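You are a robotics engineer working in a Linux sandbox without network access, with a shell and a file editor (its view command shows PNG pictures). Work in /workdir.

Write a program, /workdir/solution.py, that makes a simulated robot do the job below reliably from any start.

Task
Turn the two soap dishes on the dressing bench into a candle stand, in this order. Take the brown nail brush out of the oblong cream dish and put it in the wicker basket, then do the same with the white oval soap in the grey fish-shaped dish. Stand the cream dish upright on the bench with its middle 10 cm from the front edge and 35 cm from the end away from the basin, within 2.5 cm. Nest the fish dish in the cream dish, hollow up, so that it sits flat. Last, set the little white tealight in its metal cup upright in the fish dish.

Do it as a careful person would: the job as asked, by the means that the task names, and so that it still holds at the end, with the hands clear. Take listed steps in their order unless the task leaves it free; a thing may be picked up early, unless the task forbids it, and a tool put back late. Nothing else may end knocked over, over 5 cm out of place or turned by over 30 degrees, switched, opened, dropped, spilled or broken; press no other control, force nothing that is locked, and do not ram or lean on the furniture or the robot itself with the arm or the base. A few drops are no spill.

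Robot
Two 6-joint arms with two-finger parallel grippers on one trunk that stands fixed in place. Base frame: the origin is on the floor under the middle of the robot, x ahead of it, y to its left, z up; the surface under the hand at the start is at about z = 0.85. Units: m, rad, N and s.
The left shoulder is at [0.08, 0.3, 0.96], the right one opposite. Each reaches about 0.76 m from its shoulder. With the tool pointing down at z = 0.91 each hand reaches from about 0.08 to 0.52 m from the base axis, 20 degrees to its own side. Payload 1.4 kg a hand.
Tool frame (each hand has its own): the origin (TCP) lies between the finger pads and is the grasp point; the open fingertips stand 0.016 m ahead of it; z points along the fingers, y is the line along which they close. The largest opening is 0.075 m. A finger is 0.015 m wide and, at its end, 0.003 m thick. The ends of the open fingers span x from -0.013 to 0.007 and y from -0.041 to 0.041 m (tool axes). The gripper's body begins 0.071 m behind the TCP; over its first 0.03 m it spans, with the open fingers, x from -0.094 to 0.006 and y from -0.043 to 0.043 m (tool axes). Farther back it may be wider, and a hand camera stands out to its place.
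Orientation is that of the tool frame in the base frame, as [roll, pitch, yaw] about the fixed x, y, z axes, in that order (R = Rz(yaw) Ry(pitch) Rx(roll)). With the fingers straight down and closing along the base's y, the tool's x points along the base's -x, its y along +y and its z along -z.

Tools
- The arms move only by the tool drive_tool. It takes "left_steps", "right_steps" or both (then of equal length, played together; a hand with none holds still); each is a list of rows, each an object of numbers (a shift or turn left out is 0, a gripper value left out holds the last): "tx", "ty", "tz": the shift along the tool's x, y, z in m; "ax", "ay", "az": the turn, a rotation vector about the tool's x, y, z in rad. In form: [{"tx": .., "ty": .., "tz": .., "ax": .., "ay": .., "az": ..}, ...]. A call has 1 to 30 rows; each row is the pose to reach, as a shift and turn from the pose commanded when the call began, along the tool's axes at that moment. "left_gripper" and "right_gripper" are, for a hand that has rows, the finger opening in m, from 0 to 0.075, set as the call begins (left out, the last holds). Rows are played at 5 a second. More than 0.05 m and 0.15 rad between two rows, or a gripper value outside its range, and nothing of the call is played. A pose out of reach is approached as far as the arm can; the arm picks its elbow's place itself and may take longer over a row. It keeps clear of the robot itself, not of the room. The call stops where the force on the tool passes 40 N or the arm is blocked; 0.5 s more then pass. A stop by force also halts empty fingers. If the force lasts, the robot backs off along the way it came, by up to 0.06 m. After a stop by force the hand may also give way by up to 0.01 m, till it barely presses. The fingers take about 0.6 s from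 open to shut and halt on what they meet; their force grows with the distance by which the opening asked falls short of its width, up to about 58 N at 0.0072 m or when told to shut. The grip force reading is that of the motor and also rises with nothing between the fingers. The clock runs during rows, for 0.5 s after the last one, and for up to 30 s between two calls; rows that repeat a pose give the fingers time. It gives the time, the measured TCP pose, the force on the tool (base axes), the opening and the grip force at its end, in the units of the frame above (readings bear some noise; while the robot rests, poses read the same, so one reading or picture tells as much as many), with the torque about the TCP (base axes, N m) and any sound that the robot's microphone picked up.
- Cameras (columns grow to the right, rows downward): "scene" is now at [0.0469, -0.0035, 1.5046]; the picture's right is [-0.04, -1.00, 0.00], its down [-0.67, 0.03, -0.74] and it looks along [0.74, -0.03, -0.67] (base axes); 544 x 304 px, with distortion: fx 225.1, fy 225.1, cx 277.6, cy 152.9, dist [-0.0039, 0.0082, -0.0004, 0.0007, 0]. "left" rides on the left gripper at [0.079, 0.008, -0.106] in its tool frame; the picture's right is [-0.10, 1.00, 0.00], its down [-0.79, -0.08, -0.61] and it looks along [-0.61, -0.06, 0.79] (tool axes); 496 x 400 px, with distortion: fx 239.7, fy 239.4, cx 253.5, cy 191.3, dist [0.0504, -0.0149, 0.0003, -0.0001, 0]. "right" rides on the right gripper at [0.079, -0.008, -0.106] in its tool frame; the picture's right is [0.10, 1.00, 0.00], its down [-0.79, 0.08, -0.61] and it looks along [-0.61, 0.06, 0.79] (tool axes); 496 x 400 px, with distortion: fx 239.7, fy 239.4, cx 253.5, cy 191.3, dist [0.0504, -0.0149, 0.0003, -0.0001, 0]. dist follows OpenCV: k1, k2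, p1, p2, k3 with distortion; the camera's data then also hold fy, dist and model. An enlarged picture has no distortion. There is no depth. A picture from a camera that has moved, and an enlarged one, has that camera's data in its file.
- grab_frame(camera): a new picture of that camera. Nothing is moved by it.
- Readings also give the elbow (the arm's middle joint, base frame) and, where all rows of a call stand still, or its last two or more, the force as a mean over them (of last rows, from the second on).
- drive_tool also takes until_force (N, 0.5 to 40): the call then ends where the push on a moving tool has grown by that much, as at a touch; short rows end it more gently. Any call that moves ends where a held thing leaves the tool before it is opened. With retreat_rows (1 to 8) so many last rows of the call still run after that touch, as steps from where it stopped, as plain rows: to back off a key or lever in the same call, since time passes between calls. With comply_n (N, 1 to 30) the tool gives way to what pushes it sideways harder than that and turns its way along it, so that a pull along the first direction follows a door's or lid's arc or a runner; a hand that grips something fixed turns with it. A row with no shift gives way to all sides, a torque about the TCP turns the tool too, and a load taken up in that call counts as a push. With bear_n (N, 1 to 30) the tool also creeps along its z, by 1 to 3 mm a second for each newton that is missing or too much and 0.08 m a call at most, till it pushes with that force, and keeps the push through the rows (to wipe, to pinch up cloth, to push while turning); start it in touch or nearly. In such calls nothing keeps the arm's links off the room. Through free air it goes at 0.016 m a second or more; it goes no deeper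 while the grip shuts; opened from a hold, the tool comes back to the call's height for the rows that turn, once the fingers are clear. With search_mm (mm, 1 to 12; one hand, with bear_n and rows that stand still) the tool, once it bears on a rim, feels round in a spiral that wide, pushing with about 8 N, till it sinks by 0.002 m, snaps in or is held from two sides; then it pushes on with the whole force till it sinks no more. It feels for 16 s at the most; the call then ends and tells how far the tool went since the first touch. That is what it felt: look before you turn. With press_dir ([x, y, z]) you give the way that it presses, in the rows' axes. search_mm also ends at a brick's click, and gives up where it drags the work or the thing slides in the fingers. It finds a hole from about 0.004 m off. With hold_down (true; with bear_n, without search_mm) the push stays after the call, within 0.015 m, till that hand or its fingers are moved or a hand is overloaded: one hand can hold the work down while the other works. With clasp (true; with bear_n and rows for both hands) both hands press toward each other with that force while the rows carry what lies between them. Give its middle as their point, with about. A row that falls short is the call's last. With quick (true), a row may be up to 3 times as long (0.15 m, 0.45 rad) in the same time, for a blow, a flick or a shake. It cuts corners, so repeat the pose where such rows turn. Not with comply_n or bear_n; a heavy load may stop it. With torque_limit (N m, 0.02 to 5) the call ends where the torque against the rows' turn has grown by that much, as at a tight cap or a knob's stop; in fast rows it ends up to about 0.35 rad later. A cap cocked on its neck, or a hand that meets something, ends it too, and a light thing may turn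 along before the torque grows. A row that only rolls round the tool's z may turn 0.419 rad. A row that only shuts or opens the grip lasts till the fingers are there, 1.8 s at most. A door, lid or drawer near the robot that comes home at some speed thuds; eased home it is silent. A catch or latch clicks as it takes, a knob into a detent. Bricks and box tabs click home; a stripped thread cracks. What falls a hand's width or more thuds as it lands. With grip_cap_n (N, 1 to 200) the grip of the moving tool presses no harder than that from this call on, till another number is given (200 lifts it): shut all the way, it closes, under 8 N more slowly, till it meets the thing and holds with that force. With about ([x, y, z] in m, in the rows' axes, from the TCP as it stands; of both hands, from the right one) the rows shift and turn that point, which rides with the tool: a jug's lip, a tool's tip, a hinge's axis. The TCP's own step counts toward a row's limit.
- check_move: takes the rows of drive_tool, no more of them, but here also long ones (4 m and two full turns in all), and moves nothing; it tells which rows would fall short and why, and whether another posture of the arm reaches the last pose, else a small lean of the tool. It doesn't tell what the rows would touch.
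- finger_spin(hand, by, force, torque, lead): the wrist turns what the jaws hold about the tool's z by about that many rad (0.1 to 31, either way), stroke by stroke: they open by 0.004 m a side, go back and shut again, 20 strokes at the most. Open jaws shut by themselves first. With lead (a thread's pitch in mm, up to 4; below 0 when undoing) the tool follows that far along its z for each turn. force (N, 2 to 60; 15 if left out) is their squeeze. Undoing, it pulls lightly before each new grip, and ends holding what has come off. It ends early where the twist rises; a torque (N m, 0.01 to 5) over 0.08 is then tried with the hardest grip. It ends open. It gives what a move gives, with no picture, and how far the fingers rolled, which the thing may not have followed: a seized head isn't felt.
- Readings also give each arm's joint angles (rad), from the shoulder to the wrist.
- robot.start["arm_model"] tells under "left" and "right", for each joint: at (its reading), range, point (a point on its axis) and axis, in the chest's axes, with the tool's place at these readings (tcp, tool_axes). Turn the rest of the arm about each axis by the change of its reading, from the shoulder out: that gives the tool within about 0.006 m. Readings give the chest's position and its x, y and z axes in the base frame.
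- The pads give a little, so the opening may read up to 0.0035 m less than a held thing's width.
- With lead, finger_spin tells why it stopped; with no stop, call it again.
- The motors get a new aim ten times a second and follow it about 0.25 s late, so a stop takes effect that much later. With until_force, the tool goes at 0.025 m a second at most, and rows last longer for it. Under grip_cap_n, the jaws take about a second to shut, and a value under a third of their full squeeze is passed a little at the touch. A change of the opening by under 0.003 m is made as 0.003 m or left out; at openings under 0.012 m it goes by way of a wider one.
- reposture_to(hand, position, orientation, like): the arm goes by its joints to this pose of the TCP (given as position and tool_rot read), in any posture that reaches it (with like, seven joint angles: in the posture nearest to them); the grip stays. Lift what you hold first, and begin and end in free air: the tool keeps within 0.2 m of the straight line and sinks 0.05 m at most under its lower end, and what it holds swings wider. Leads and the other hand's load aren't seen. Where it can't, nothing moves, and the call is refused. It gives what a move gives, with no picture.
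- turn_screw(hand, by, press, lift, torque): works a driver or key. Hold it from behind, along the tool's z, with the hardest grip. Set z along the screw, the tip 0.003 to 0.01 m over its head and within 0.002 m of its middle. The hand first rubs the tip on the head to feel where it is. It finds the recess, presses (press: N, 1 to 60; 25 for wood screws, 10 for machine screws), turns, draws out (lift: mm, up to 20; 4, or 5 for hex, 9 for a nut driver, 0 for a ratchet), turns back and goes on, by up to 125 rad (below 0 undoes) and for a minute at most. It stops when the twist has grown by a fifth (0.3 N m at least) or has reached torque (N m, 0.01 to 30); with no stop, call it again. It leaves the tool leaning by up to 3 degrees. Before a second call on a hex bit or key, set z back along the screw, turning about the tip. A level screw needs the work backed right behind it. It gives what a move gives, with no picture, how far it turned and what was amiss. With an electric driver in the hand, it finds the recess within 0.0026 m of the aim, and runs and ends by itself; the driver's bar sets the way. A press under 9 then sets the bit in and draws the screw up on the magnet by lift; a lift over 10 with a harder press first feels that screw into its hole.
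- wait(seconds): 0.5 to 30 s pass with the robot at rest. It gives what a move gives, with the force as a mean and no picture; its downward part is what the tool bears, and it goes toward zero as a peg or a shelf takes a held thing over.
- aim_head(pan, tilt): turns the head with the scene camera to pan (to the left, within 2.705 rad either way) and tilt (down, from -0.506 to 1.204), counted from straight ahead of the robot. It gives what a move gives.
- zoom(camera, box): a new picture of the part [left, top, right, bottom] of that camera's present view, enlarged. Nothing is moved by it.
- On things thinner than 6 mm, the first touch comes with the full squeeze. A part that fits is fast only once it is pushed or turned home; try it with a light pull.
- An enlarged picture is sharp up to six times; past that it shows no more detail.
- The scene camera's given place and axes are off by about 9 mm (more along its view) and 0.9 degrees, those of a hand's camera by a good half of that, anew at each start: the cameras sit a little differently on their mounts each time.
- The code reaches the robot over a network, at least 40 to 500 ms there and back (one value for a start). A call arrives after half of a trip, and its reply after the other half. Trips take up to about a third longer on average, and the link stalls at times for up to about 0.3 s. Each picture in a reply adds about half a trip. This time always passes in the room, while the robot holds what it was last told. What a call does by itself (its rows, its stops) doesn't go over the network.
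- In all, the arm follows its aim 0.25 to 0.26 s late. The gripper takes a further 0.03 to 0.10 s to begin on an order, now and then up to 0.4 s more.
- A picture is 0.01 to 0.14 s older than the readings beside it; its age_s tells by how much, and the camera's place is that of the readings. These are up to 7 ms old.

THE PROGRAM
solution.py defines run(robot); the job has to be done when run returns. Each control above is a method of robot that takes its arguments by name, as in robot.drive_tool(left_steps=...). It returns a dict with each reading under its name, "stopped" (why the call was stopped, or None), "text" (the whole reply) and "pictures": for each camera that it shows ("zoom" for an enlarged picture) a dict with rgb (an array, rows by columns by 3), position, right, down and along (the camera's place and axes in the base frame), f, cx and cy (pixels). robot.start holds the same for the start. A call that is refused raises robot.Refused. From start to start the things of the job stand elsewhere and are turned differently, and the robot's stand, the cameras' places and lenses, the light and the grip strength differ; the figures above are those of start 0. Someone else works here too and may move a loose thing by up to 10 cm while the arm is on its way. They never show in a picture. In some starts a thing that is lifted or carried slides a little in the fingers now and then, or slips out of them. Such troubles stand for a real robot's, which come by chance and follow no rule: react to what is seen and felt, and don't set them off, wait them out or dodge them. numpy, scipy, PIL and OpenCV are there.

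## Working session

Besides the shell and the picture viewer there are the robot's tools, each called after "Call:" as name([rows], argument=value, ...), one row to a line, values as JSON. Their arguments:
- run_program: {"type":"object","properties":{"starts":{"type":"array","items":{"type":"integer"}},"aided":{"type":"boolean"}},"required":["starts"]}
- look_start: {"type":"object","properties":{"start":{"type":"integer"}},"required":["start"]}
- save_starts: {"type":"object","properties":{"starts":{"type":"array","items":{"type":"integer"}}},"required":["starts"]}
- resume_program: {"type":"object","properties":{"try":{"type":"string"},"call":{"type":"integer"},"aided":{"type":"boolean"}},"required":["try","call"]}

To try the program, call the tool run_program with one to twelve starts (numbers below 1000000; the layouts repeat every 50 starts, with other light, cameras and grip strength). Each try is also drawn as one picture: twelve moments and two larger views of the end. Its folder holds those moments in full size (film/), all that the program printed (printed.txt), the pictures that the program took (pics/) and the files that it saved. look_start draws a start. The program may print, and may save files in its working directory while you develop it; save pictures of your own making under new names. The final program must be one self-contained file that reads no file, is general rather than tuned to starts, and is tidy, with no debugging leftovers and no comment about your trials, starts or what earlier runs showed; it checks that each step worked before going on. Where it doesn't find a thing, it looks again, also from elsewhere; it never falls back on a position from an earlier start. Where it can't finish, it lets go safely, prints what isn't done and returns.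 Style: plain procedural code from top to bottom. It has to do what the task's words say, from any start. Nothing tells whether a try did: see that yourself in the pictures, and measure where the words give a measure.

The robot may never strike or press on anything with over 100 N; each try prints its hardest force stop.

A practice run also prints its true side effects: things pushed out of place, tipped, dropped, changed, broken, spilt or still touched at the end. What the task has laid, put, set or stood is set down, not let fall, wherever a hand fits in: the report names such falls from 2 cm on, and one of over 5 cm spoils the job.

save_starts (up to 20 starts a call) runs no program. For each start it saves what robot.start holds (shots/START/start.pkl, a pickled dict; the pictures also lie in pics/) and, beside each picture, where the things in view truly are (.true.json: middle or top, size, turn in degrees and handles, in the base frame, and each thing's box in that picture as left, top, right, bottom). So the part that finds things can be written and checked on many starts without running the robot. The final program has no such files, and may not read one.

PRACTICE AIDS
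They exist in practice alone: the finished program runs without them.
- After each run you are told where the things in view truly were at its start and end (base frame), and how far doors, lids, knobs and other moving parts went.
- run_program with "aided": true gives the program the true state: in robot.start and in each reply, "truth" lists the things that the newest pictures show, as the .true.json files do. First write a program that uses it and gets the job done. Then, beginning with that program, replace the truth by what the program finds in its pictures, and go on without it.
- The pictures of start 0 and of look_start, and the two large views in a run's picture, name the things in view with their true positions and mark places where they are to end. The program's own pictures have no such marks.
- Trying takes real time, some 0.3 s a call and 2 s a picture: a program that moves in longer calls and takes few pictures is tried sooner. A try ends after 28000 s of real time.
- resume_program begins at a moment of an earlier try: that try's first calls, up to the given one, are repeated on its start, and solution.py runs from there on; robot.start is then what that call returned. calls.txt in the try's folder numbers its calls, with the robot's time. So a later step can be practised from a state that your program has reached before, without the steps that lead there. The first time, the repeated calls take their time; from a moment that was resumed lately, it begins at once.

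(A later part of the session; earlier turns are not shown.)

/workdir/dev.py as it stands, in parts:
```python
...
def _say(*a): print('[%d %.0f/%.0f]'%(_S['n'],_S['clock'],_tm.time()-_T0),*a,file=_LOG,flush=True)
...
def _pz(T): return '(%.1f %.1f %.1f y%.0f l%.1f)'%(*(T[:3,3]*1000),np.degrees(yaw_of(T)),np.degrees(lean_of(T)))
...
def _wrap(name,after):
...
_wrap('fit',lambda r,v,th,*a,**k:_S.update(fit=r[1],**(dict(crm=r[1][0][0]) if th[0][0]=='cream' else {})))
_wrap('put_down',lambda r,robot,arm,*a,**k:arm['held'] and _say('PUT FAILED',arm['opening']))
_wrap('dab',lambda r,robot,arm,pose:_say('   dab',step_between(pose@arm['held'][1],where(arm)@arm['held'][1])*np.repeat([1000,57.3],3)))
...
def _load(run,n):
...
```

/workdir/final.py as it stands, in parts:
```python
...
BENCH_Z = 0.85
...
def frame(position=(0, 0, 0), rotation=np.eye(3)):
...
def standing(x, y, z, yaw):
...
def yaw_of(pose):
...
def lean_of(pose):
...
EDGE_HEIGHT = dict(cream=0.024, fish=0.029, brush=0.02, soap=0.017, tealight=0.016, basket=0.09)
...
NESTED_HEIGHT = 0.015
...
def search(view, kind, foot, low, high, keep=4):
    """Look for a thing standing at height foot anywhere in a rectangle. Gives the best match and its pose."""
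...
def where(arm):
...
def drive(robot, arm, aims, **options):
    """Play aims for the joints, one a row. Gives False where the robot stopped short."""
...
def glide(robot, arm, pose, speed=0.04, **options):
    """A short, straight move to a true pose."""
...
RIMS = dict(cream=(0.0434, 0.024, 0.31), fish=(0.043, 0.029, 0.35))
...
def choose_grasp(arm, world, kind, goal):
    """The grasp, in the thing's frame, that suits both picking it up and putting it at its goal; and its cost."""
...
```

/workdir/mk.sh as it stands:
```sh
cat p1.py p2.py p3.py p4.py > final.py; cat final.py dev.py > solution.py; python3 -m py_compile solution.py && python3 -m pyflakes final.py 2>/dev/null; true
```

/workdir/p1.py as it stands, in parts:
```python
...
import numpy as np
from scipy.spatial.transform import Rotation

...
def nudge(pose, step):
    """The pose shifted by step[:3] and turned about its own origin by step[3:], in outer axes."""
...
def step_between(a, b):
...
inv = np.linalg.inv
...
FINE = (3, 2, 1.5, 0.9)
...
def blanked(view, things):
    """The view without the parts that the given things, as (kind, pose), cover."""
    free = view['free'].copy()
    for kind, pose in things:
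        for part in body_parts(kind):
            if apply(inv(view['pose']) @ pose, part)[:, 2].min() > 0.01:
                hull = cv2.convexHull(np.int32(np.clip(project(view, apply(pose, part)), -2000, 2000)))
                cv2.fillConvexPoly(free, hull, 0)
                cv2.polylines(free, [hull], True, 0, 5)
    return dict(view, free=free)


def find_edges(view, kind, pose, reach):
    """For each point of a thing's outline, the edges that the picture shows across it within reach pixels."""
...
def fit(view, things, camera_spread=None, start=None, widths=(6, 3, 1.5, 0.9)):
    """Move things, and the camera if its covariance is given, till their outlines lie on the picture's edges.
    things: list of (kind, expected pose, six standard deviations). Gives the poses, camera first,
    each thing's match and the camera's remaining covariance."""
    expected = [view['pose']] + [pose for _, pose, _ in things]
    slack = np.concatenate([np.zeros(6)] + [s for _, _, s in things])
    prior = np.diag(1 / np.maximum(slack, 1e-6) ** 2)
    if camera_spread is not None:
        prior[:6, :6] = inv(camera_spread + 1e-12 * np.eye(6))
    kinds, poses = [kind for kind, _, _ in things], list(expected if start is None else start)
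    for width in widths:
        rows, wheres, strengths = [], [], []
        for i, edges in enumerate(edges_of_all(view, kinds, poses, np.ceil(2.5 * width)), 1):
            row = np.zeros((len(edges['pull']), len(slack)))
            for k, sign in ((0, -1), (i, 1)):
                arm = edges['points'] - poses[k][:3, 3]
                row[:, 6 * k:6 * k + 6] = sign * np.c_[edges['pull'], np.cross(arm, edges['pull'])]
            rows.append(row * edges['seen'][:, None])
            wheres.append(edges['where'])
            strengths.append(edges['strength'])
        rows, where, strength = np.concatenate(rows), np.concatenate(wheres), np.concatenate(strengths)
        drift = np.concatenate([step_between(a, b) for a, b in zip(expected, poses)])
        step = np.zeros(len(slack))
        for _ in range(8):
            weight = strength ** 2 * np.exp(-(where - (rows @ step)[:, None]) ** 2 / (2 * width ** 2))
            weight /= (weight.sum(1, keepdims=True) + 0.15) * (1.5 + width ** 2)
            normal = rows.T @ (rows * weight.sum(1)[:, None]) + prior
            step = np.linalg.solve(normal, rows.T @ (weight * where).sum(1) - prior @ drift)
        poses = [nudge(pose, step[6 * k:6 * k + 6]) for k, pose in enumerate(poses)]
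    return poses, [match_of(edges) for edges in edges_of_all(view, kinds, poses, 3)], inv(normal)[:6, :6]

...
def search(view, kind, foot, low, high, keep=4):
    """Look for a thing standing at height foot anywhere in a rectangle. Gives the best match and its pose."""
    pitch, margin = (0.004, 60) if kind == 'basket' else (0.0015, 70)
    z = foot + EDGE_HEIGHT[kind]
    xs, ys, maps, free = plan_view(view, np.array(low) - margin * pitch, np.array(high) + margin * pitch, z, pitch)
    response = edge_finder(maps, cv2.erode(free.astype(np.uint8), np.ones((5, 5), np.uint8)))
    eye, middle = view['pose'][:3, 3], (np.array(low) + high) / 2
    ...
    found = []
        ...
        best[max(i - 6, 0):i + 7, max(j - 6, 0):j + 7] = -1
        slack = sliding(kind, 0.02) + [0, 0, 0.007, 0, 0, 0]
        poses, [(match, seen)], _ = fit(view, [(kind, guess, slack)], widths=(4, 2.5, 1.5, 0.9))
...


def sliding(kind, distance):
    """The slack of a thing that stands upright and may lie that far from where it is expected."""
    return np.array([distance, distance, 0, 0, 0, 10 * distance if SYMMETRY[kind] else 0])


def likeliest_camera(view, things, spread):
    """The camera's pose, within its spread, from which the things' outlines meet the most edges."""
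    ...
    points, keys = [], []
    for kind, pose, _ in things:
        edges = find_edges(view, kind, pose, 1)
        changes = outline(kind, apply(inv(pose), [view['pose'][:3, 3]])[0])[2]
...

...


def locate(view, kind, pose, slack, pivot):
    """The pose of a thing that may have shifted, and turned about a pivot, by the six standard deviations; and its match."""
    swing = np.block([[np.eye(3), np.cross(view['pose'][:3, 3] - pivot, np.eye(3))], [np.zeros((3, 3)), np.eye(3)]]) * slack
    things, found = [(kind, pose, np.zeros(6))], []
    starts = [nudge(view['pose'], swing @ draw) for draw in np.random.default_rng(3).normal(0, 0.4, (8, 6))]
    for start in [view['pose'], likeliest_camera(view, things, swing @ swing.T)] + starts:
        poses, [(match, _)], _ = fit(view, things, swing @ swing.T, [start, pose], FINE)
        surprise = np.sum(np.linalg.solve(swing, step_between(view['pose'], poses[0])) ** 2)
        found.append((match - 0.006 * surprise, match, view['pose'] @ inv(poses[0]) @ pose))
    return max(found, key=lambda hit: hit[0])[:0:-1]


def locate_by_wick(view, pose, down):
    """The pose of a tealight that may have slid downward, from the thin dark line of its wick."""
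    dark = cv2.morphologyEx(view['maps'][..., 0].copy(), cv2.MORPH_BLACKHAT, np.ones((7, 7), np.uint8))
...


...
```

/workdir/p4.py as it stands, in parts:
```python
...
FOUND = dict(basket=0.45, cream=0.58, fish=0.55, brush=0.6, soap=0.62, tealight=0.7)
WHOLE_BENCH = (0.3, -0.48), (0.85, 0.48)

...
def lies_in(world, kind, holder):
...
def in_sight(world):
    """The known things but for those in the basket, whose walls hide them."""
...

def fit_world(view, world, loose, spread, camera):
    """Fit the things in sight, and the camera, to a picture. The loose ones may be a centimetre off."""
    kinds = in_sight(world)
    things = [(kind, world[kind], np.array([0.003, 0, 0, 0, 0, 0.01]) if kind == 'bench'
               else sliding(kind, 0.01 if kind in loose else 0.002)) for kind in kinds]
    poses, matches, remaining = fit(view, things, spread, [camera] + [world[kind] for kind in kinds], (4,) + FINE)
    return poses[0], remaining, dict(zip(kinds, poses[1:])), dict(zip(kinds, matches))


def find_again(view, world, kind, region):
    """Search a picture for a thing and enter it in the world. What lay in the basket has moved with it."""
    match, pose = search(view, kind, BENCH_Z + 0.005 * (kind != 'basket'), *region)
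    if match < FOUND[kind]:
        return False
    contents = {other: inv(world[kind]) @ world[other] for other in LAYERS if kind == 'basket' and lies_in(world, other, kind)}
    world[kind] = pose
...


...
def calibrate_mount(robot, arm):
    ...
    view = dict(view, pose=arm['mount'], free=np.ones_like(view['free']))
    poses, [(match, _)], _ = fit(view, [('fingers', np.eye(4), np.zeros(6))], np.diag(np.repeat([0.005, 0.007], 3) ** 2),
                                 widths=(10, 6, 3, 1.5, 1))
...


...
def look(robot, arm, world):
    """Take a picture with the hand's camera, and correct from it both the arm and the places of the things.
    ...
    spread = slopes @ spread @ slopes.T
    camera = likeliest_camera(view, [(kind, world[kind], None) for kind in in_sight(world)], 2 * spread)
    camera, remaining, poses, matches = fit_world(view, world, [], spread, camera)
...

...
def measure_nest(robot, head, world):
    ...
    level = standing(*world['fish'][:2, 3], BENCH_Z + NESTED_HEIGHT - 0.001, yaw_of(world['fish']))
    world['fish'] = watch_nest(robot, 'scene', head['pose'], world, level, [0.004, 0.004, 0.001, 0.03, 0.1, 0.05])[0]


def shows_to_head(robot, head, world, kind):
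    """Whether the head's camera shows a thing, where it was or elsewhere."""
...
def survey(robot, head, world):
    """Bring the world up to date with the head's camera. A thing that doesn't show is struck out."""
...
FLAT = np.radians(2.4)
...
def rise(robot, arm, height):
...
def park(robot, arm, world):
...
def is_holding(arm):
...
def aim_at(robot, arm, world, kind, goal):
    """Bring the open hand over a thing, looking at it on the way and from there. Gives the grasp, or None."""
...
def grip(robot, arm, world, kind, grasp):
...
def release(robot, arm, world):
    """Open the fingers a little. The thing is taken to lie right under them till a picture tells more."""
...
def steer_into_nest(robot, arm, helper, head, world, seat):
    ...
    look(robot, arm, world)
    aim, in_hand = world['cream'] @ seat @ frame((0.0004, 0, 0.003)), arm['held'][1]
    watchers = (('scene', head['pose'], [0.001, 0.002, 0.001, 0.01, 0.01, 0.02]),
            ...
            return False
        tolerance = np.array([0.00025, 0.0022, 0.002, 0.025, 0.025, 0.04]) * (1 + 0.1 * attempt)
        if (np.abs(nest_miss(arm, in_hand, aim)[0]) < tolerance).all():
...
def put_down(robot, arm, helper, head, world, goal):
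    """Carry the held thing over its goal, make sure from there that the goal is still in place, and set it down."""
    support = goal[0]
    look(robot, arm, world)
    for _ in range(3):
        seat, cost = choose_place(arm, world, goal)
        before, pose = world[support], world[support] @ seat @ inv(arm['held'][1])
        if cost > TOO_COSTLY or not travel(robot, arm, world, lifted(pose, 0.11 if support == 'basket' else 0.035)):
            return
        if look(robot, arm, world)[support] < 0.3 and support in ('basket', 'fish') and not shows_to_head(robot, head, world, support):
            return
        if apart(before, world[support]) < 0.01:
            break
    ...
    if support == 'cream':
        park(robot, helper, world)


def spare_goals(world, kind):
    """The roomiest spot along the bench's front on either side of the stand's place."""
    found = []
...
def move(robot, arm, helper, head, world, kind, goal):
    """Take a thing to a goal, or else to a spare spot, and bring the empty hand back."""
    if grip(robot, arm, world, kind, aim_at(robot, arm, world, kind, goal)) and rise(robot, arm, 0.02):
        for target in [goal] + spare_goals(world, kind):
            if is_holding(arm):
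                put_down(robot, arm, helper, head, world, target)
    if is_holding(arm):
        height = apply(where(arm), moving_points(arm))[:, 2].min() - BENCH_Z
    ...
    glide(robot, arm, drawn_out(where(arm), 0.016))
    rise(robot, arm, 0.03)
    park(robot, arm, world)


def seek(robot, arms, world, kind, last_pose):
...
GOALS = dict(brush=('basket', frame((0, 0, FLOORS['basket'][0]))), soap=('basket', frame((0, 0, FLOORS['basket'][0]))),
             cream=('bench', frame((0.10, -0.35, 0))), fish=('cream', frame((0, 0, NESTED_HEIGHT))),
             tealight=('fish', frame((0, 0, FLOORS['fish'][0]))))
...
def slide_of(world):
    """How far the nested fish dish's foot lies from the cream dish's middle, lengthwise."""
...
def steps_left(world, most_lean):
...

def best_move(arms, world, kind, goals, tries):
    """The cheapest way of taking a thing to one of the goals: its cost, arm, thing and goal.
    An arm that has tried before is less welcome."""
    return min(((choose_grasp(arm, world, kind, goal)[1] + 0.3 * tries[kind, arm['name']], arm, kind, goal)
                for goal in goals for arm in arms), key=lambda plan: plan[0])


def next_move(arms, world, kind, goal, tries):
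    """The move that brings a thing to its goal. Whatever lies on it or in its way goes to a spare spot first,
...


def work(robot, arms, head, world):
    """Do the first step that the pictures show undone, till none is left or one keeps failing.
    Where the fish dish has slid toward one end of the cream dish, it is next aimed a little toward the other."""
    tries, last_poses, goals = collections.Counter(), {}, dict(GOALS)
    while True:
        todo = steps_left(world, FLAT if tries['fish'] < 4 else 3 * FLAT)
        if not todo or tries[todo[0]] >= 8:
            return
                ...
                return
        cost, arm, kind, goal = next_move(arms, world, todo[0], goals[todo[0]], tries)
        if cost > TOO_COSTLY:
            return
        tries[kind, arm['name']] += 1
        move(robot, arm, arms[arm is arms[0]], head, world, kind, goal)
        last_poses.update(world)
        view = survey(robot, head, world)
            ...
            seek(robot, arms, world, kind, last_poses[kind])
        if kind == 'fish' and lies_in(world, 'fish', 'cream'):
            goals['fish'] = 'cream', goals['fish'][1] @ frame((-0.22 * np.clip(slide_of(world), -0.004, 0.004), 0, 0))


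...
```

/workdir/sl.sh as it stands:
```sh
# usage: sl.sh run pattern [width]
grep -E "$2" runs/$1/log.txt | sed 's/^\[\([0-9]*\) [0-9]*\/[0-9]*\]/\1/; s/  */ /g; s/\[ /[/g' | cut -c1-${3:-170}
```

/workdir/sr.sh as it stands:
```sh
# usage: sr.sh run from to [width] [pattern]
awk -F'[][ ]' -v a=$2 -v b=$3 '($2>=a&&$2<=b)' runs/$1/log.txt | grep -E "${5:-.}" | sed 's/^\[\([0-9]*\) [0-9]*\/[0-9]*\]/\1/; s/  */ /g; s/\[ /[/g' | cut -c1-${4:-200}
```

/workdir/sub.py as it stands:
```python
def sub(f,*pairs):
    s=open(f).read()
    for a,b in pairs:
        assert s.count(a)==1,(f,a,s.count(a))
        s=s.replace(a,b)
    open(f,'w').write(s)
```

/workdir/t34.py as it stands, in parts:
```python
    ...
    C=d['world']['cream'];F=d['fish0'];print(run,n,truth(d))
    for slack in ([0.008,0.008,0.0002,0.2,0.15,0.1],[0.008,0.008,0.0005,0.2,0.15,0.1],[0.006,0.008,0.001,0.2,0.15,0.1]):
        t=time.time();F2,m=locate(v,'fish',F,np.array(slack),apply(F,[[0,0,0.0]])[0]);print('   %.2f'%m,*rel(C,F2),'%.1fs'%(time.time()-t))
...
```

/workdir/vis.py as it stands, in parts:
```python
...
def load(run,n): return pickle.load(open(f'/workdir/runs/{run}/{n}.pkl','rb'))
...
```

```bash
cd /workdir; export OMP_NUM_THREADS=1 OPENBLAS_NUM_THREADS=1; cp p1.py old/p1_ctx7.py; cp p4.py old/p4_ctx7.py; python3 - <<'EOF'
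from sub import sub
s=open('p1.py').read()
a=s.index('def locate(');b=s.index('def locate_by_wick')
new='''def locate(view, kind, pose, slack, pivot):
    """The pose of a thing that may have shifted, and turned about a pivot, by the six standard deviations; and its match."""
    swing, camera_swing = (np.block([[np.eye(3), np.cross(each[:3, 3] - pivot, np.eye(3))], [np.zeros((3, 3)), np.eye(3)]]) * slack
                           for each in (pose, view['pose']))
    likeliest = view['pose'] @ inv(likeliest_camera(view, [(kind, pose)], camera_swing @ camera_swing.T)) @ pose
    found = []
    for start in [pose, likeliest] + [nudge(pose, swing @ draw) for draw in np.random.default_rng(3).normal(0, 0.5, (12, 6))]:
        (_, fitted), [(match, _)], _ = fit(view, [(kind, pose, swing)], None, [view['pose'], start], FINE)
        surprise = np.sum(np.linalg.solve(swing, step_between(pose, fitted)) ** 2)
        found.append((match - 0.006 * surprise, fitted, match))
    return max(found, key=lambda hit: hit[0])[1:]


'''
open('p1.py','w').write(s[:a]+new+s[b:])
sub('p1.py',("""    things: list of (kind, expected pose, six standard deviations). Gives the poses, camera first,
    each thing's match and the camera's remaining covariance.\"\"\"""","""    things: list of (kind, expected pose, slack), the slack being a square root of the pose's covariance.
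    Gives the poses, camera first, each thing's match and the camera's remaining covariance.\"\"\""""),
("""    slack = np.concatenate([np.zeros(6)] + [s for _, _, s in things])
    prior = np.diag(1 / np.maximum(slack, 1e-6) ** 2)
    if camera_spread is not None:
        prior[:6, :6] = inv(camera_spread + 1e-12 * np.eye(6))
""","""    spreads = [np.zeros((6, 6)) if camera_spread is None else camera_spread] + [slack @ slack.T for _, _, slack in things]
    prior = block_diag(*inv(np.array(spreads) + 1e-12 * np.eye(6)))
"""),
("len(edges['pull']), len(slack))","len(edges['pull']), len(prior))"),("step = np.zeros(len(slack))","step = np.zeros(len(prior))"),
("from scipy.spatial","from scipy.linalg import block_diag\nfrom scipy.spatial"),
("slack = sliding(kind, 0.02) + [0, 0, 0.007, 0, 0, 0]","slack = sliding(kind, 0.02) + np.diag([0, 0, 0.007, 0, 0, 0])"),
("return np.array([distance, distance, 0, 0, 0, 10","return np.diag([distance, distance, 0, 0, 0, 10"),
("    for kind, pose, _ in things:\n        edges = find_edges(view, kind, pose, 1)","    for kind, pose in things:\n        edges = find_edges(view, kind, pose, 1)"))
sub('p4.py',("np.array([0.003, 0, 0, 0, 0, 0.01]) if kind == 'bench'","np.diag([0.003, 0, 0, 0, 0, 0.01]) if kind == 'bench'"),
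("[('fingers', np.eye(4), np.zeros(6))]","[('fingers', np.eye(4), np.zeros((6, 6)))]"),
("[(kind, world[kind], None) for kind in in_sight(world)]","[(kind, world[kind]) for kind in in_sight(world)]"))
s=open('t34.py').read()
s=s.replace("([0.008,0.008,0.0002,0.2,0.15,0.1],[0.008,0.008,0.0005,0.2,0.15,0.1],[0.006,0.008,0.001,0.2,0.15,0.1])","([0.004, 0.004, 0.001, 0.03, 0.1, 0.05],[0.006,0.008,0.001,0.2,0.15,0.1],[0.006,0.008,0.002,0.2,0.15,0.1])")
open('t34.py','w').write(s)
EOF
grep -n "fit(" p1.py p4.py | cut -c1-170; sh mk.sh; python3 t34.py
```

```text
p1.py:283:def fit(view, things, camera_spread=None, start=None, widths=(6, 3, 1.5, 0.9)):
p1.py:389:        poses, [(match, seen)], _ = fit(view, [(kind, guess, slack)], widths=(4, 2.5, 1.5, 0.9))
p1.py:431:        (_, fitted), [(match, _)], _ = fit(view, [(kind, pose, swing)], None, [view['pose'], start], FINE)
p4.py:39:    poses, matches, remaining = fit(view, things, spread, [camera] + [world[kind] for kind in kinds], (4,) + FINE)
p4.py:95:    poses, [(match, _)], _ = fit(view, [('fingers', np.eye(4), np.zeros((6, 6)))], np.diag(np.repeat([0.005, 0.007], 3) ** 2),
p4.py:167:    (_, cream), [(cream_match, _)], _ = fit(blanked(view, [('fish', fish)]), [('cream', world['cream'], sliding('cream', 0.003))])
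p4.py:188:    poses, _, _ = fit(view, [(kind, world[kind], sliding(kind, 0.02)) for kind in kinds],
033_start330 225 (array([  0., -22.,  18.]), 19, 0.0)
   0.51 [ -4.3 -10.5  14.5] [-0.4  2.7  5.5] 0.6s
   0.58 [  0.6 -19.   14.3] [-14.9   0.5   1.8] 0.4s
   0.59 [ -0.4 -19.6  15.3] [-15.3   0.9   1.6] 0.5s
033_start330 246 (array([ -1., -18.,  17.]), 18, 2.0)
   0.55 [-0.9 -9.1 14.2] [-1.5 -0.3  5.8] 0.6s
   0.59 [ -1.3 -15.6  14.6] [-13.4   1.2   3.9] 0.6s
   0.77 [ -0.3 -18.4  15.2] [-16.5  -0.    1.6] 0.6s
033_start330 269 (array([ 1., -4., 13.]), 8, 11.0)
   0.76 [-0.6 -4.4 14. ] [-5.9 -0.2 10.3] 0.6s
   0.76 [-0.7 -4.8 14.3] [-6.9 -0.3 10.4] 0.5s
   0.76 [-1.  -4.9 14.7] [-6.9 -0.2 10.3] 0.5s
031_start330 499 (array([ 0.,  8., 15.]), 13, 0.0)
   0.60 [-1.2  4.2 14.2] [ 6.7  0.8 -1.1] 0.5s
   0.76 [-0.9  8.6 14.6] [12.3  0.4  0.4] 0.4s
   0.77 [-1.8  8.4 15.6] [12.4  0.6  0.4] 0.4s
031_start330 396 (array([-3.,  3., 14.]), 9, -1.0)
   0.73 [-4.3  3.1 14.3] [6.4 3.3 1. ] 0.4s
   0.82 [-3.7  4.5 14.3] [ 9.2  3.  -0. ] 0.4s
   0.83 [-4.2  4.4 14.9] [ 9.1  3.1 -0. ] 0.4s
033_start330 197 (array([ 0.,  0., 15.]), 1, 0.0)
   0.78 [ 0.2  1.  14.6] [ 0.1 -0.4 -0.6] 0.5s
   0.78 [ 0.2  1.1 14.6] [ 0.1 -0.4 -0.6] 0.5s
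   0.78 [-0.6  0.8 15.6] [ 0.  -0.3 -0.6] 0.4s
033_start337 295 (array([-5.,  1., 13.]), 5, -1.0)
   0.82 [-6.5  1.3 14.3] [-0.   5.4 -1.5] 0.4s
   0.82 [-6.7  1.3 14.4] [-0.1  5.5 -1.4] 0.5s
   0.82 [-7.2  1.2 15.2] [ 0.   5.6 -1.5] 0.4s
```

```bash
cd /workdir; for f in runs/0[23]*/log.txt; do grep -E 'left the tool|PICK [a-z]* True|^\[[0-9]+ [0-9/]+\]     (cre|fis|bru|soa|tea|bas)' $f | awk -v f=${f:5:12} '/PICK/{k=$4;b=last} /left the tool/{s=1;r=$8" "$9} /\]     /{last=$0; if(s){kk=substr(k,1,3); n=split(b,B,"|"); m=split($0,A,"|"); o="";p="";c=""; for(i=1;i<=n;i++) if(B[i]~kk" ") o=B[i]; for(i=1;i<=m;i++){ if(A[i]~kk" ") p=A[i]; if(A[i]~"cre ") c=A[i]}; sub(/^\[[^]]*\] */,"",o); sub(/^\[[^]]*\] */,"",p); sub(/^\[[^]]*\] */,"",c); print f,r,o,"->",p,(kk=="fis"?c:""); s=0}}'; done
```

```text
021_start101 6 (left  fis [0.499, 0.25, 0.865] y180.0 t0  ->  fis [0.493, 0.31, 0.865] y178.0 t0  cre [0.502, 0.112, 0.862] y179.0 t0 
022_start155 18 (left  soa [0.41, 0.2, 0.871] y-180.0 t0  ->  soa [0.683, -0.032, 0.875] y-86.0 t0  
022_start155 11 (right cre [0.41, -0.079, 0.862] y180.0 t0  -> cre [0.392, 0.051, 0.862] y178.0 t0  
027_start330 5 (left cre [0.51, -0.029, 0.862] y180.0 t0  -> cre [0.504, -0.007, 0.862] y176.0 t0  
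027_start344 6 (left  bru [0.41, -0.08, 0.876] y180.0 t0  ->  bru [0.39, -0.08, 0.88] y-176.0 t12  
027_start344 5 (right cre [0.41, -0.079, 0.862] y180.0 t0  -> cre [0.407, -0.115, 0.862] y-173.0 t0  
028_start323 10 (right cre [0.41, -0.129, 0.862] y-180.0 t0  -> cre [0.382, -0.109, 0.862] y-168.0 t0  
029_start323 4 (left  fis [0.39, 0.251, 0.865] y-175.0 t0  ->  fis [0.384, 0.265, 0.865] y175.0 t0  cre [0.4, 0.011, 0.862] y178.0 t0 
029_start330 4 (left  fis [0.499, 0.25, 0.865] y180.0 t0  ->  fis [0.531, 0.31, 0.865] y174.0 t0  cre [0.498, 0.108, 0.862] y-179.0 t0 
031_start323 4 (left  fis [0.399, 0.15, 0.865] y180.0 t0  ->  fis [0.394, 0.009, 0.877] y179.0 t6  cre [0.4, 0.007, 0.862] y177.0 t0 
031_start330 7 (left cre [0.51, -0.029, 0.862] y180.0 t0  -> cre [0.51, 0.032, 0.862] y179.0 t0  
033_start330 6 (left  bru [0.51, -0.03, 0.876] y180.0 t0  ->  bru [0.514, -0.015, 0.881] y174.0 t23  
033_start330 1 (left  bru [0.514, -0.015, 0.881] y174.0 t23  ->  bru [0.702, 0.153, 0.871] y172.0 t0  
033_start330 5 (right  fis [0.486, 0.108, 0.88] y-179.0 t1  ->  fis [0.484, 0.089, 0.882] y-179.0 t19  cre [0.495, 0.107, 0.862] y-179.0 t0 
```

```bash
cd /workdir; export OMP_NUM_THREADS=1 OPENBLAS_NUM_THREADS=1; python3 - <<'EOF'
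from sub import sub
sub('p4.py',
("""def fit_world(view, world, loose, spread, camera):
    \"\"\"Fit the things in sight, and the camera, to a picture. The loose ones may be a centimetre off.\"\"\"
    kinds = in_sight(world)
    things = [(kind, world[kind], np.diag([0.003, 0, 0, 0, 0, 0.01]) if kind == 'bench'
               else sliding(kind, 0.01 if kind in loose else 0.002)) for kind in kinds]
""","""def fit_world(view, world, loose, spread, camera):
    \"\"\"Fit the things in sight, and the camera, to a picture. The loose ones may be a centimetre off;
    of one that lies askew, the height and the lean are in doubt too.\"\"\"
    kinds = in_sight(world)
    things = [(kind, world[kind], np.diag([0.003, 0, 0, 0, 0, 0.01]) if kind == 'bench'
               else sliding(kind, 0.01 if kind in loose else 0.002)
               + np.diag([0, 0, 0.002, 0.05, 0.05, 0]) * (lean_of(world[kind]) > ASKEW)) for kind in kinds]
"""),
("""def find_again(view, world, kind, region):
    \"\"\"Search a picture for a thing and enter it in the world. What lay in the basket has moved with it.\"\"\"
    match, pose = search(view, kind, BENCH_Z + 0.005 * (kind != 'basket'), *region)
    if match < FOUND[kind]:
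        return False
""","""def find_askew(view, world, kind, near):
    \"\"\"Try whether a dish that matches poorly lies propped on something, and if so enter it in the world.\"\"\"
    pose = standing(*near[:2, 3], BENCH_Z + NESTED_HEIGHT, yaw_of(near))
    for _ in range(3):
        pose, match = locate(view, kind, pose, [0.01, 0.01, 0.001, 0.2, 0.2, 0.15], pose[:3, 3] + [0, 0, EDGE_HEIGHT[kind]])
    if match > FOUND[kind] + 0.05 and lean_of(pose) > ASKEW:
        world[kind] = pose
    return world.get(kind) is pose


def find_again(view, world, kind, region):
    \"\"\"Search a picture for a thing and enter it in the world. What lay in the basket has moved with it.\"\"\"
    match, pose = search(view, kind, BENCH_Z + 0.005 * (kind != 'basket'), *region)
    if kind in RIMS and 0.2 < match < FOUND[kind] + 0.05 and find_askew(view, world, kind, pose):
        return True
    if match < FOUND[kind]:
        return False
"""),
("WHOLE_BENCH = (0.3","ASKEW = np.radians(10)\nWHOLE_BENCH = (0.3"),
("level, [0.004, 0.004, 0.001, 0.03, 0.1, 0.05])[0]","level, [0.006, 0.008, 0.001, 0.2, 0.15, 0.1])[0]"))
EOF
sh mk.sh; sh sr.sh 033_start330 140 175 150 'look|held|down'; ls runs/033_start330/s1[4-7]*.pkl | tr '\n' ' '
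```

```text
140 look left tcp (493.2 315.2 914.3 y-175 l156.3) corr [0.2 -1. 0.2 0.2 0.1 0.1] bas 0.70/0 fis 0.79/0 cre 0.50/0
142 down left True (494.5 308.5 884.5 y-175 l156.4) miss [-0. 0.3 1.1 -0. -0.1 -0.2] lag [-0.8 -0.1 -4. ] F [-2.0, 0.1, 0.6]
145 look left tcp (490.4 310.5 893.7 y-175 l157.5) corr [0.2 0.9 -0.1 0.2 -0. 0. ] bas 0.75/0 cre 0.47/0
145 held 0.74 [-3. 0.2 -2. 0.8 -1. -0.5] (495.7 266.9 861.1 y1 l0.7) fish true [0.497, 0.253, 0.875] yaw -180.0 tilt 1 foot 0.859
148 look left tcp (479.9 163.8 920.7 y-177 l159.1) corr [0.2 -1.3 -0.5 -0.2 -0.1 -0.1] bas 0.64/0 cre 0.69/1
148 held 0.85 [-0.7 0.7 2.4 -0.8 -2.1 1. ] (484.5 120.6 884.8 y-1 l1.7) fish true [0.485, 0.106, 0.898] yaw 180.0 tilt 1 foot 0.881
151 look right tcp (468.1 -31.7 986.3 y-92 l141.2) corr [-9.3 6.3 -10.7 -2.6 2.2 -0.2] bas 0.68/1 ben 0.83/0 cre 0.44/1
156 down left True (481.1 164.1 905.7 y-175 l157.9) miss [-1.2 -0.5 0.4 -0.2 -0.2 0.1] lag [5.7 -3.1 8.1] F [-2.8, -0.9, -1.9]
157 look left tcp (479.4 163.3 906.6 y-175 l157.6) corr [-0.6 -0.4 0.5 0. 0. -0.1] bas 0.58/0 cre 0.55/0
157 held 0.82 [0. 0.2 0. -0.2 0. -0.1] (484.8 119.2 871.9 y1 l0.1) fish true [0.485, 0.105, 0.885] yaw -179.0 tilt 1 foot 0.869
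runs/033_start330/s140.pkl runs/033_start330/s145.pkl runs/033_start330/s148.pkl runs/033_start330/s151.pkl runs/033_start330/s157.pkl 
```

```bash
cd /workdir; export OMP_NUM_THREADS=1 OPENBLAS_NUM_THREADS=1; python3 - <<'EOF'
from sub import sub
sub('p4.py',
("""make sure from there that the goal is still in place, and set it down.\"\"\"
    support = goal[0]
    look(robot, arm, world)
""","""make sure from there that the goal is still in place, and set it down.
    Gives whether that was done.\"\"\"
    if not is_holding(arm):
        return False
    support = goal[0]
    look(robot, arm, world)
"""),
("""0.11 if support == 'basket' else 0.035)):
            return
""","""0.11 if support == 'basket' else 0.035)):
            return False
"""),
("""not shows_to_head(robot, head, world, support):
            return
""","""not shows_to_head(robot, head, world, support):
            return False
"""),
("""            break
    else:
        return
    pose""","""            break
    else:
        return False
    pose"""),
("""        park(robot, helper, world)


""","""        park(robot, helper, world)
    return arrived


"""),
("""and bring the empty hand back.\"\"\"
    if grip(robot, arm, world, kind, aim_at(robot, arm, world, kind, goal)) and rise(robot, arm, 0.02):
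        for target in [goal] + spare_goals(world, kind):
            if is_holding(arm):
                put_down(robot, arm, helper, head, world, target)
""","""and bring the empty hand back. Gives whether it got to the goal.\"\"\"
    grasp = aim_at(robot, arm, world, kind, goal)
    arrived = grip(robot, arm, world, kind, grasp) and rise(robot, arm, 0.02) and put_down(robot, arm, helper, head, world, goal)
    for spare in spare_goals(world, kind):
        put_down(robot, arm, helper, head, world, spare)
"""),
("""    rise(robot, arm, 0.03)
    park(robot, arm, world)
""","""    rise(robot, arm, 0.03)
    park(robot, arm, world)
    return arrived
"""),
("""def best_move(arms, world, kind, goals, tries):
    \"\"\"The cheapest way of taking a thing to one of the goals: its cost, arm, thing and goal.
    An arm that has tried before is less welcome.\"\"\"
    return min(((choose_grasp(arm, world, kind, goal)[1] + 0.3 * tries[kind, arm['name']], arm, kind, goal)""",
"""def best_move(arms, world, kind, goals, failures):
    \"\"\"The cheapest way of taking a thing to one of the goals: its cost, arm, thing and goal.
    An arm that has failed with the thing is less welcome.\"\"\"
    return min(((choose_grasp(arm, world, kind, goal)[1] + 0.3 * failures[kind, arm['name']], arm, kind, goal)"""),
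("""    tries, last_poses, goals = collections.Counter(), {}, dict(GOALS)
    while True:
        todo = steps_left(world, FLAT if tries['fish'] < 4 else 3 * FLAT)
        if not todo or tries[todo[0]] >= 8:""","""    tries, failures, last_poses, goals = collections.Counter(), collections.Counter(), {}, dict(GOALS)
    while True:
        todo = steps_left(world, FLAT if tries['fish'] < 9 else 3 * FLAT)
        if not todo or tries[todo[0]] >= 12:"""),
("goals[todo[0]], tries)","goals[todo[0]], failures)"),
("""        tries[kind, arm['name']] += 1
        move(robot, arm, arms[arm is arms[0]], head, world, kind, goal)
""","""        arrived = move(robot, arm, arms[arm is arms[0]], head, world, kind, goal)
        failures[kind, arm['name']] += -1 if arrived else 1
"""),
("""        if kind == 'fish' and lies_in(world, 'fish', 'cream'):
            goals['fish'] = 'cream', goals['fish'][1] @ frame((-0.22 * np.clip(slide_of(world), -0.004, 0.004), 0, 0))""",
"""        if arrived and goal[0] == 'cream' and lies_in(world, 'fish', 'cream'):
            goals['fish'] = 'cream', frame((-0.06 * np.clip(slide_of(world), -0.004, 0.004), 0, 0)) @ goals['fish'][1]"""),
("frame((0.0004, 0, 0.003))","frame((0.0004, 0, 0.0027))"),
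("0.00025, 0.0022, 0.002, 0.025","0.00025, 0.0022, 0.0018, 0.025"))
s=open('p4.py').read()
a=s.index('def next_move');b=s.index('def work')
open('p4.py','w').write(s[:a]+s[a:b].replace('tries','failures')+s[b:])
sub('dev.py',("_wrap('put_down',lambda r,robot,arm,*a,**k:arm['held'] and","_wrap('find_askew',lambda r,view,world,kind,*a:_say('  ASKEW',kind,r,'%.2f'%_S['loc'],_pz(world[kind]) if r else ''))\n_wrap('put_down',lambda r,robot,arm,*a,**k:arm['held'] and"))
EOF
sh mk.sh; cat > e6.py <<'EOF'
def _run0(robot):
    arms,head,world=_load('033_start330',148);arm=arms[0]
    glide(robot,arm,nudge(where(arm),[DX,DY,-0.006,0,0,0]));release(robot,arm,world)
    drive(robot,arm,[arm['aim']]*4,left_gripper=0.05)
    rise(robot,arm,0.04);park(robot,arm,world);survey(robot,head,world)
    work(robot,arms,head,world)
    print(steps_left(world,FLAT))
EOF
(cat final.py dev.py e6.py; echo "DX,DY=0,0.055") > solution.py
```

```text
(no output)
```

Call:
resume_program(try="033_start330", call=148, aided=true)

```text
start 330: the program ran to its end; ended at 315 s after 7 calls; force stops 0; side effects: none; picture: runs/034_start330/film.png
truly, at the start (base frame, m): worn nail brush middle [0.51, -0.03, 0.876], turned 180.0 degrees; guest basket top [0.716, 0.123, 0.858], turned -94.0 degrees; guest soap middle [0.51, 0.25, 0.871], turned -180.0 degrees; soap dish middle [0.51, -0.03, 0.862], turned 180.0 degrees; dressing bench top top [0.79, -0.31, 0.85], turned -180.0 degrees; fish soap dish middle [0.499, 0.25, 0.865], turned 180.0 degrees; soap dish top [0.51, -0.03, 0.86], turned 180.0 degrees; tealight middle [0.484, -0.172, 0.858], turned 168.0 degrees; spa dish top [0.51, 0.25, 0.854], turned 180.0 degrees; bench top left drawer middle [0.624, 0.221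, 0.634], slid to 0.0 (shut 0.0, open 0.43); guest basket middle [0.716, 0.123, 0.9], turned -94.0 degrees; comb middle [0.79, -0.44, 0.852], turned 174.0 degrees; hairbrush middle [0.8, -0.541, 0.87], turned -168.0 degrees; face cloth middle [0.839, -0.216, 0.853], its own corners [[0.997, -0.061, 0.853], [0.695, -0.058, 0.853], [0.687, -0.362, 0.853], [0.989, -0.364, 0.853]], 100% lying open
truly, at the end (base frame, m): worn nail brush middle [0.702, 0.153, 0.871], turned 172.0 degrees; guest basket top [0.716, 0.123, 0.858], turned -94.0 degrees; guest soap middle [0.733, 0.078, 0.875], turned 112.0 degrees; soap dish middle [0.497, 0.107, 0.862], turned -179.0 degrees; dressing bench top top [0.79, -0.31, 0.85], turned -180.0 degrees; fish soap dish middle [0.485, 0.178, 0.876], turned 177.0 degrees; soap dish top [0.497, 0.107, 0.86], turned -179.0 degrees; tealight middle [0.484, -0.172, 0.858], turned 168.0 degrees; spa dish top [0.496, 0.172, 0.867], turned 177.0 degrees; towel warmer switch middle [0.528, 0.68, 0.834], turned to -7.0 degrees (shut -7.0, open 7.0)
truly, parts that move: bench top left drawer slides from 0 (shut) to 430 (open) mm: 0 at the start, 0 to 0 on the way, 0 at the end; towel warmer door turns from 0 (shut) to 110 (open) degrees: 0 at the start, 0 to 0 on the way, 0 at the end; towel warmer switch turns from -7 (shut) to 7 (open) degrees: -7 at the start, -7 to -7 on the way, -7 at the end
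CRASH
```

```bash
cd /workdir; sh sl.sh 034_start330 'ASKEW|find|survey|\]     cre|MOVE|PICK|!!|SEEK|PUT|Trace|Error|end' 230 | sed 's/bas([^)]*) //; s/ben([^)]*) //; s/bru([^)]*) //; s/soa([^)]*) //; s/| bru.*| tea/| tea/'
```

```text
155 Traceback (most recent call last):
 rise(robot,arm,0.04);park(robot,arm,world);survey(robot,head,world)
 File "solution.py", line 1073, in survey
KeyError: 'scene'
155 end 31s real cpu 1 MB 86
```

```bash
cd /workdir; python3 - <<'EOF'
s=open('e6.py').read()
s=s.replace("    arms,head,world=_load","    robot.start=_pk.load(open('/workdir/shots/30/start.pkl','rb'))\n    arms,head,world=_load")
open('e6.py','w').write(s)
EOF
(cat final.py dev.py e6.py; echo "DX,DY=0,0.055") > solution.py; cat > ev.sh <<'EOF'
sh sl.sh $1 'ASKEW|find|survey|\]     cre|MOVE|PICK|!!|SEEK|PUT|Trace|Error|end' 330 | sed 's/bas([^)]*) //; s/ben([^)]*) //; s/bru([^)]*) //; s/soa([^)]*) //; s/| bru.*| tea/| tea/'
EOF
```

```text
(no output)
```

Call:
resume_program(try="033_start330", call=148, aided=true)

```text
start 330: the program ran to its end; ended at 816 s after 265 calls; force stops 0; side effects: none; picture: runs/035_start330/film.png
truly, at the start (base frame, m): worn nail brush middle [0.51, -0.03, 0.876], turned 180.0 degrees; guest basket top [0.716, 0.123, 0.858], turned -94.0 degrees; guest soap middle [0.51, 0.25, 0.871], turned -180.0 degrees; soap dish middle [0.51, -0.03, 0.862], turned 180.0 degrees; dressing bench top top [0.79, -0.31, 0.85], turned -180.0 degrees; fish soap dish middle [0.499, 0.25, 0.865], turned 180.0 degrees; soap dish top [0.51, -0.03, 0.86], turned 180.0 degrees; tealight middle [0.484, -0.172, 0.858], turned 168.0 degrees; spa dish top [0.51, 0.25, 0.854], turned 180.0 degrees; bench top left drawer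 middle [0.624, 0.221, 0.634], slid to 0.0 (shut 0.0, open 0.43); guest basket middle [0.716, 0.123, 0.9], turned -94.0 degrees; comb middle [0.79, -0.44, 0.852], turned 174.0 degrees; hairbrush middle [0.8, -0.541, 0.87], turned -168.0 degrees; face cloth middle [0.839, -0.216, 0.853], its own corners [[0.997, -0.061, 0.853], [0.695, -0.058, 0.853], [0.687, -0.362, 0.853], [0.989, -0.364, 0.853]], 100% lying open
truly, at the end (base frame, m): worn nail brush middle [0.702, 0.153, 0.871], turned 172.0 degrees; guest basket top [0.716, 0.123, 0.858], turned -94.0 degrees; guest soap middle [0.733, 0.078, 0.875], turned 112.0 degrees; soap dish middle [0.496, 0.11, 0.862], turned -179.0 degrees; dressing bench top top [0.79, -0.31, 0.85], turned -180.0 degrees; fish soap dish middle [0.486, 0.108, 0.88], turned -179.0 degrees; soap dish top [0.496, 0.11, 0.86], turned -179.0 degrees; tealight middle [0.5, 0.103, 0.877], turned 124.0 degrees; spa dish top [0.497, 0.109, 0.869], turned -179.0 degrees; towel warmer switch middle [0.528, 0.68, 0.834], turned to -7.0 degrees (shut -7.0, open 7.0)
truly, parts that move: bench top left drawer slides from 0 (shut) to 430 (open) mm: 0 at the start, 0 to 0 on the way, 0 at the end; linen cupboard left door turns from 0 (shut) to 100 (open) degrees: 0 at the start, 0 to 0 on the way, 0 at the end; towel warmer switch turns from -7 (shut) to 7 (open) degrees: -7 at the start, -7 to -7 on the way, -7 at the end
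[]
```

```bash
cd /workdir; sh ev.sh 035_start330
```

```text
159 ASKEW fish True 0.66 (482.2 185.6 865.0 y-1 l26.6)
159 find fish True 0.40 (482.2 185.6 865.0 y-1 l26.6)
159 survey tea(472.7 -156.8 850.0 y0) cre(485.5 120.9 850.0 y1) fis(482.1 185.5 865.2 y-1 l26.6)
159 cre [0.497, 0.107, 0.862] y-179.0 t0 | fis [0.485, 0.178, 0.876] y177.0 t31 | tea [0.484, -0.172, 0.858] y168.0 t0
159 MOVE fish left cream [0.0, 0.0] 0.56
168 PICK fish True 0.0032
208 survey tea(472.7 -156.8 850.0 y0) cre(486.0 120.2 850.0 y0) fis(489.4 119.2 864.0 y-1 l4.1)
208 cre [0.497, 0.107, 0.862] y-179.0 t0 | fis [0.491, 0.106, 0.877] y179.0 t5 | tea [0.484, -0.172, 0.858] y168.0 t0
208 MOVE fish left cream [-0.0002014057375051781, 0.0] 0.31
221 PICK fish True 0.0036
258 survey tea(472.7 -156.7 850.0 y0) cre(485.0 120.2 850.0 y0) fis(479.6 121.7 864.1 y0 l4.7)
258 cre [0.496, 0.107, 0.862] y-180.0 t0 | fis [0.482, 0.108, 0.879] y-179.0 t5 | tea [0.484, -0.172, 0.858] y168.0 t0
258 MOVE fish left cream [3.8594262494821916e-05, 0.0] -0.05
267 PICK fish True 0.0036
270 !! drive_tool stopped in row 5 (left hand): the held thing left the tool; the commanded pose is now the measured one []
270 PUT FAILED 0.0
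270 PUT FAILED 0.0
270 PUT FAILED 0.0
281 survey tea(472.7 -156.8 850.0 y0) cre(484.9 121.7 850.0 y1) fis(484.8 128.8 864.5 y1 l6.4)
281 cre [0.496, 0.108, 0.862] y-179.0 t0 | fis [0.485, 0.114, 0.88] y-179.0 t5 | tea [0.484, -0.172, 0.858] y168.0 t0
281 MOVE fish left cream [3.8594262494821916e-05, 0.0] 0.15
291 PICK fish True 0.0036
324 survey tea(472.7 -156.7 850.0 y0) cre(484.8 122.8 850.0 y0) fis(485.2 121.7 864.5 y-0 l0.7)
324 cre [0.496, 0.11, 0.862] y-179.0 t0 | fis [0.485, 0.109, 0.88] y-179.0 t1 | tea [0.484, -0.172, 0.858] y168.0 t0
324 MOVE tealight left fish [0.0, 0.0] 1.07
335 PICK tealight True 0.0371
353 survey cre(485.1 122.6 850.0 y0) fis(485.5 122.3 864.5 y-0 l3.5) tea(486.2 121.7 868.5 y-47)
353 cre [0.496, 0.11, 0.862] y-179.0 t0 | fis [0.486, 0.108, 0.88] y-179.0 t2 | tea [0.497, 0.109, 0.878] y120.0 t2
353 MOVE tealight left bench [0.1, -0.17] 0.34
364 PICK tealight True 0.0374
382 survey cre(485.2 122.6 850.0 y0) fis(485.7 122.2 864.3 y-0 l2.1) tea(488.6 300.6 850.0 y31)
382 cre [0.496, 0.11, 0.862] y-179.0 t0 | fis [0.486, 0.108, 0.88] y-179.0 t1 | tea [0.5, 0.288, 0.858] y-163.0 t0
382 MOVE tealight left fish [0.0, 0.0] -0.11
392 PICK tealight True 0.0371
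413 survey cre(485.1 123.0 850.0 y1) fis(485.8 122.4 864.3 y0 l2.0) tea(488.8 116.4 868.3 y-42)
413 cre [0.496, 0.11, 0.862] y-179.0 t0 | fis [0.486, 0.108, 0.88] y-179.0 t1 | tea [0.5, 0.103, 0.877] y124.0 t1
413 end 852s real cpu 77 MB 212
```

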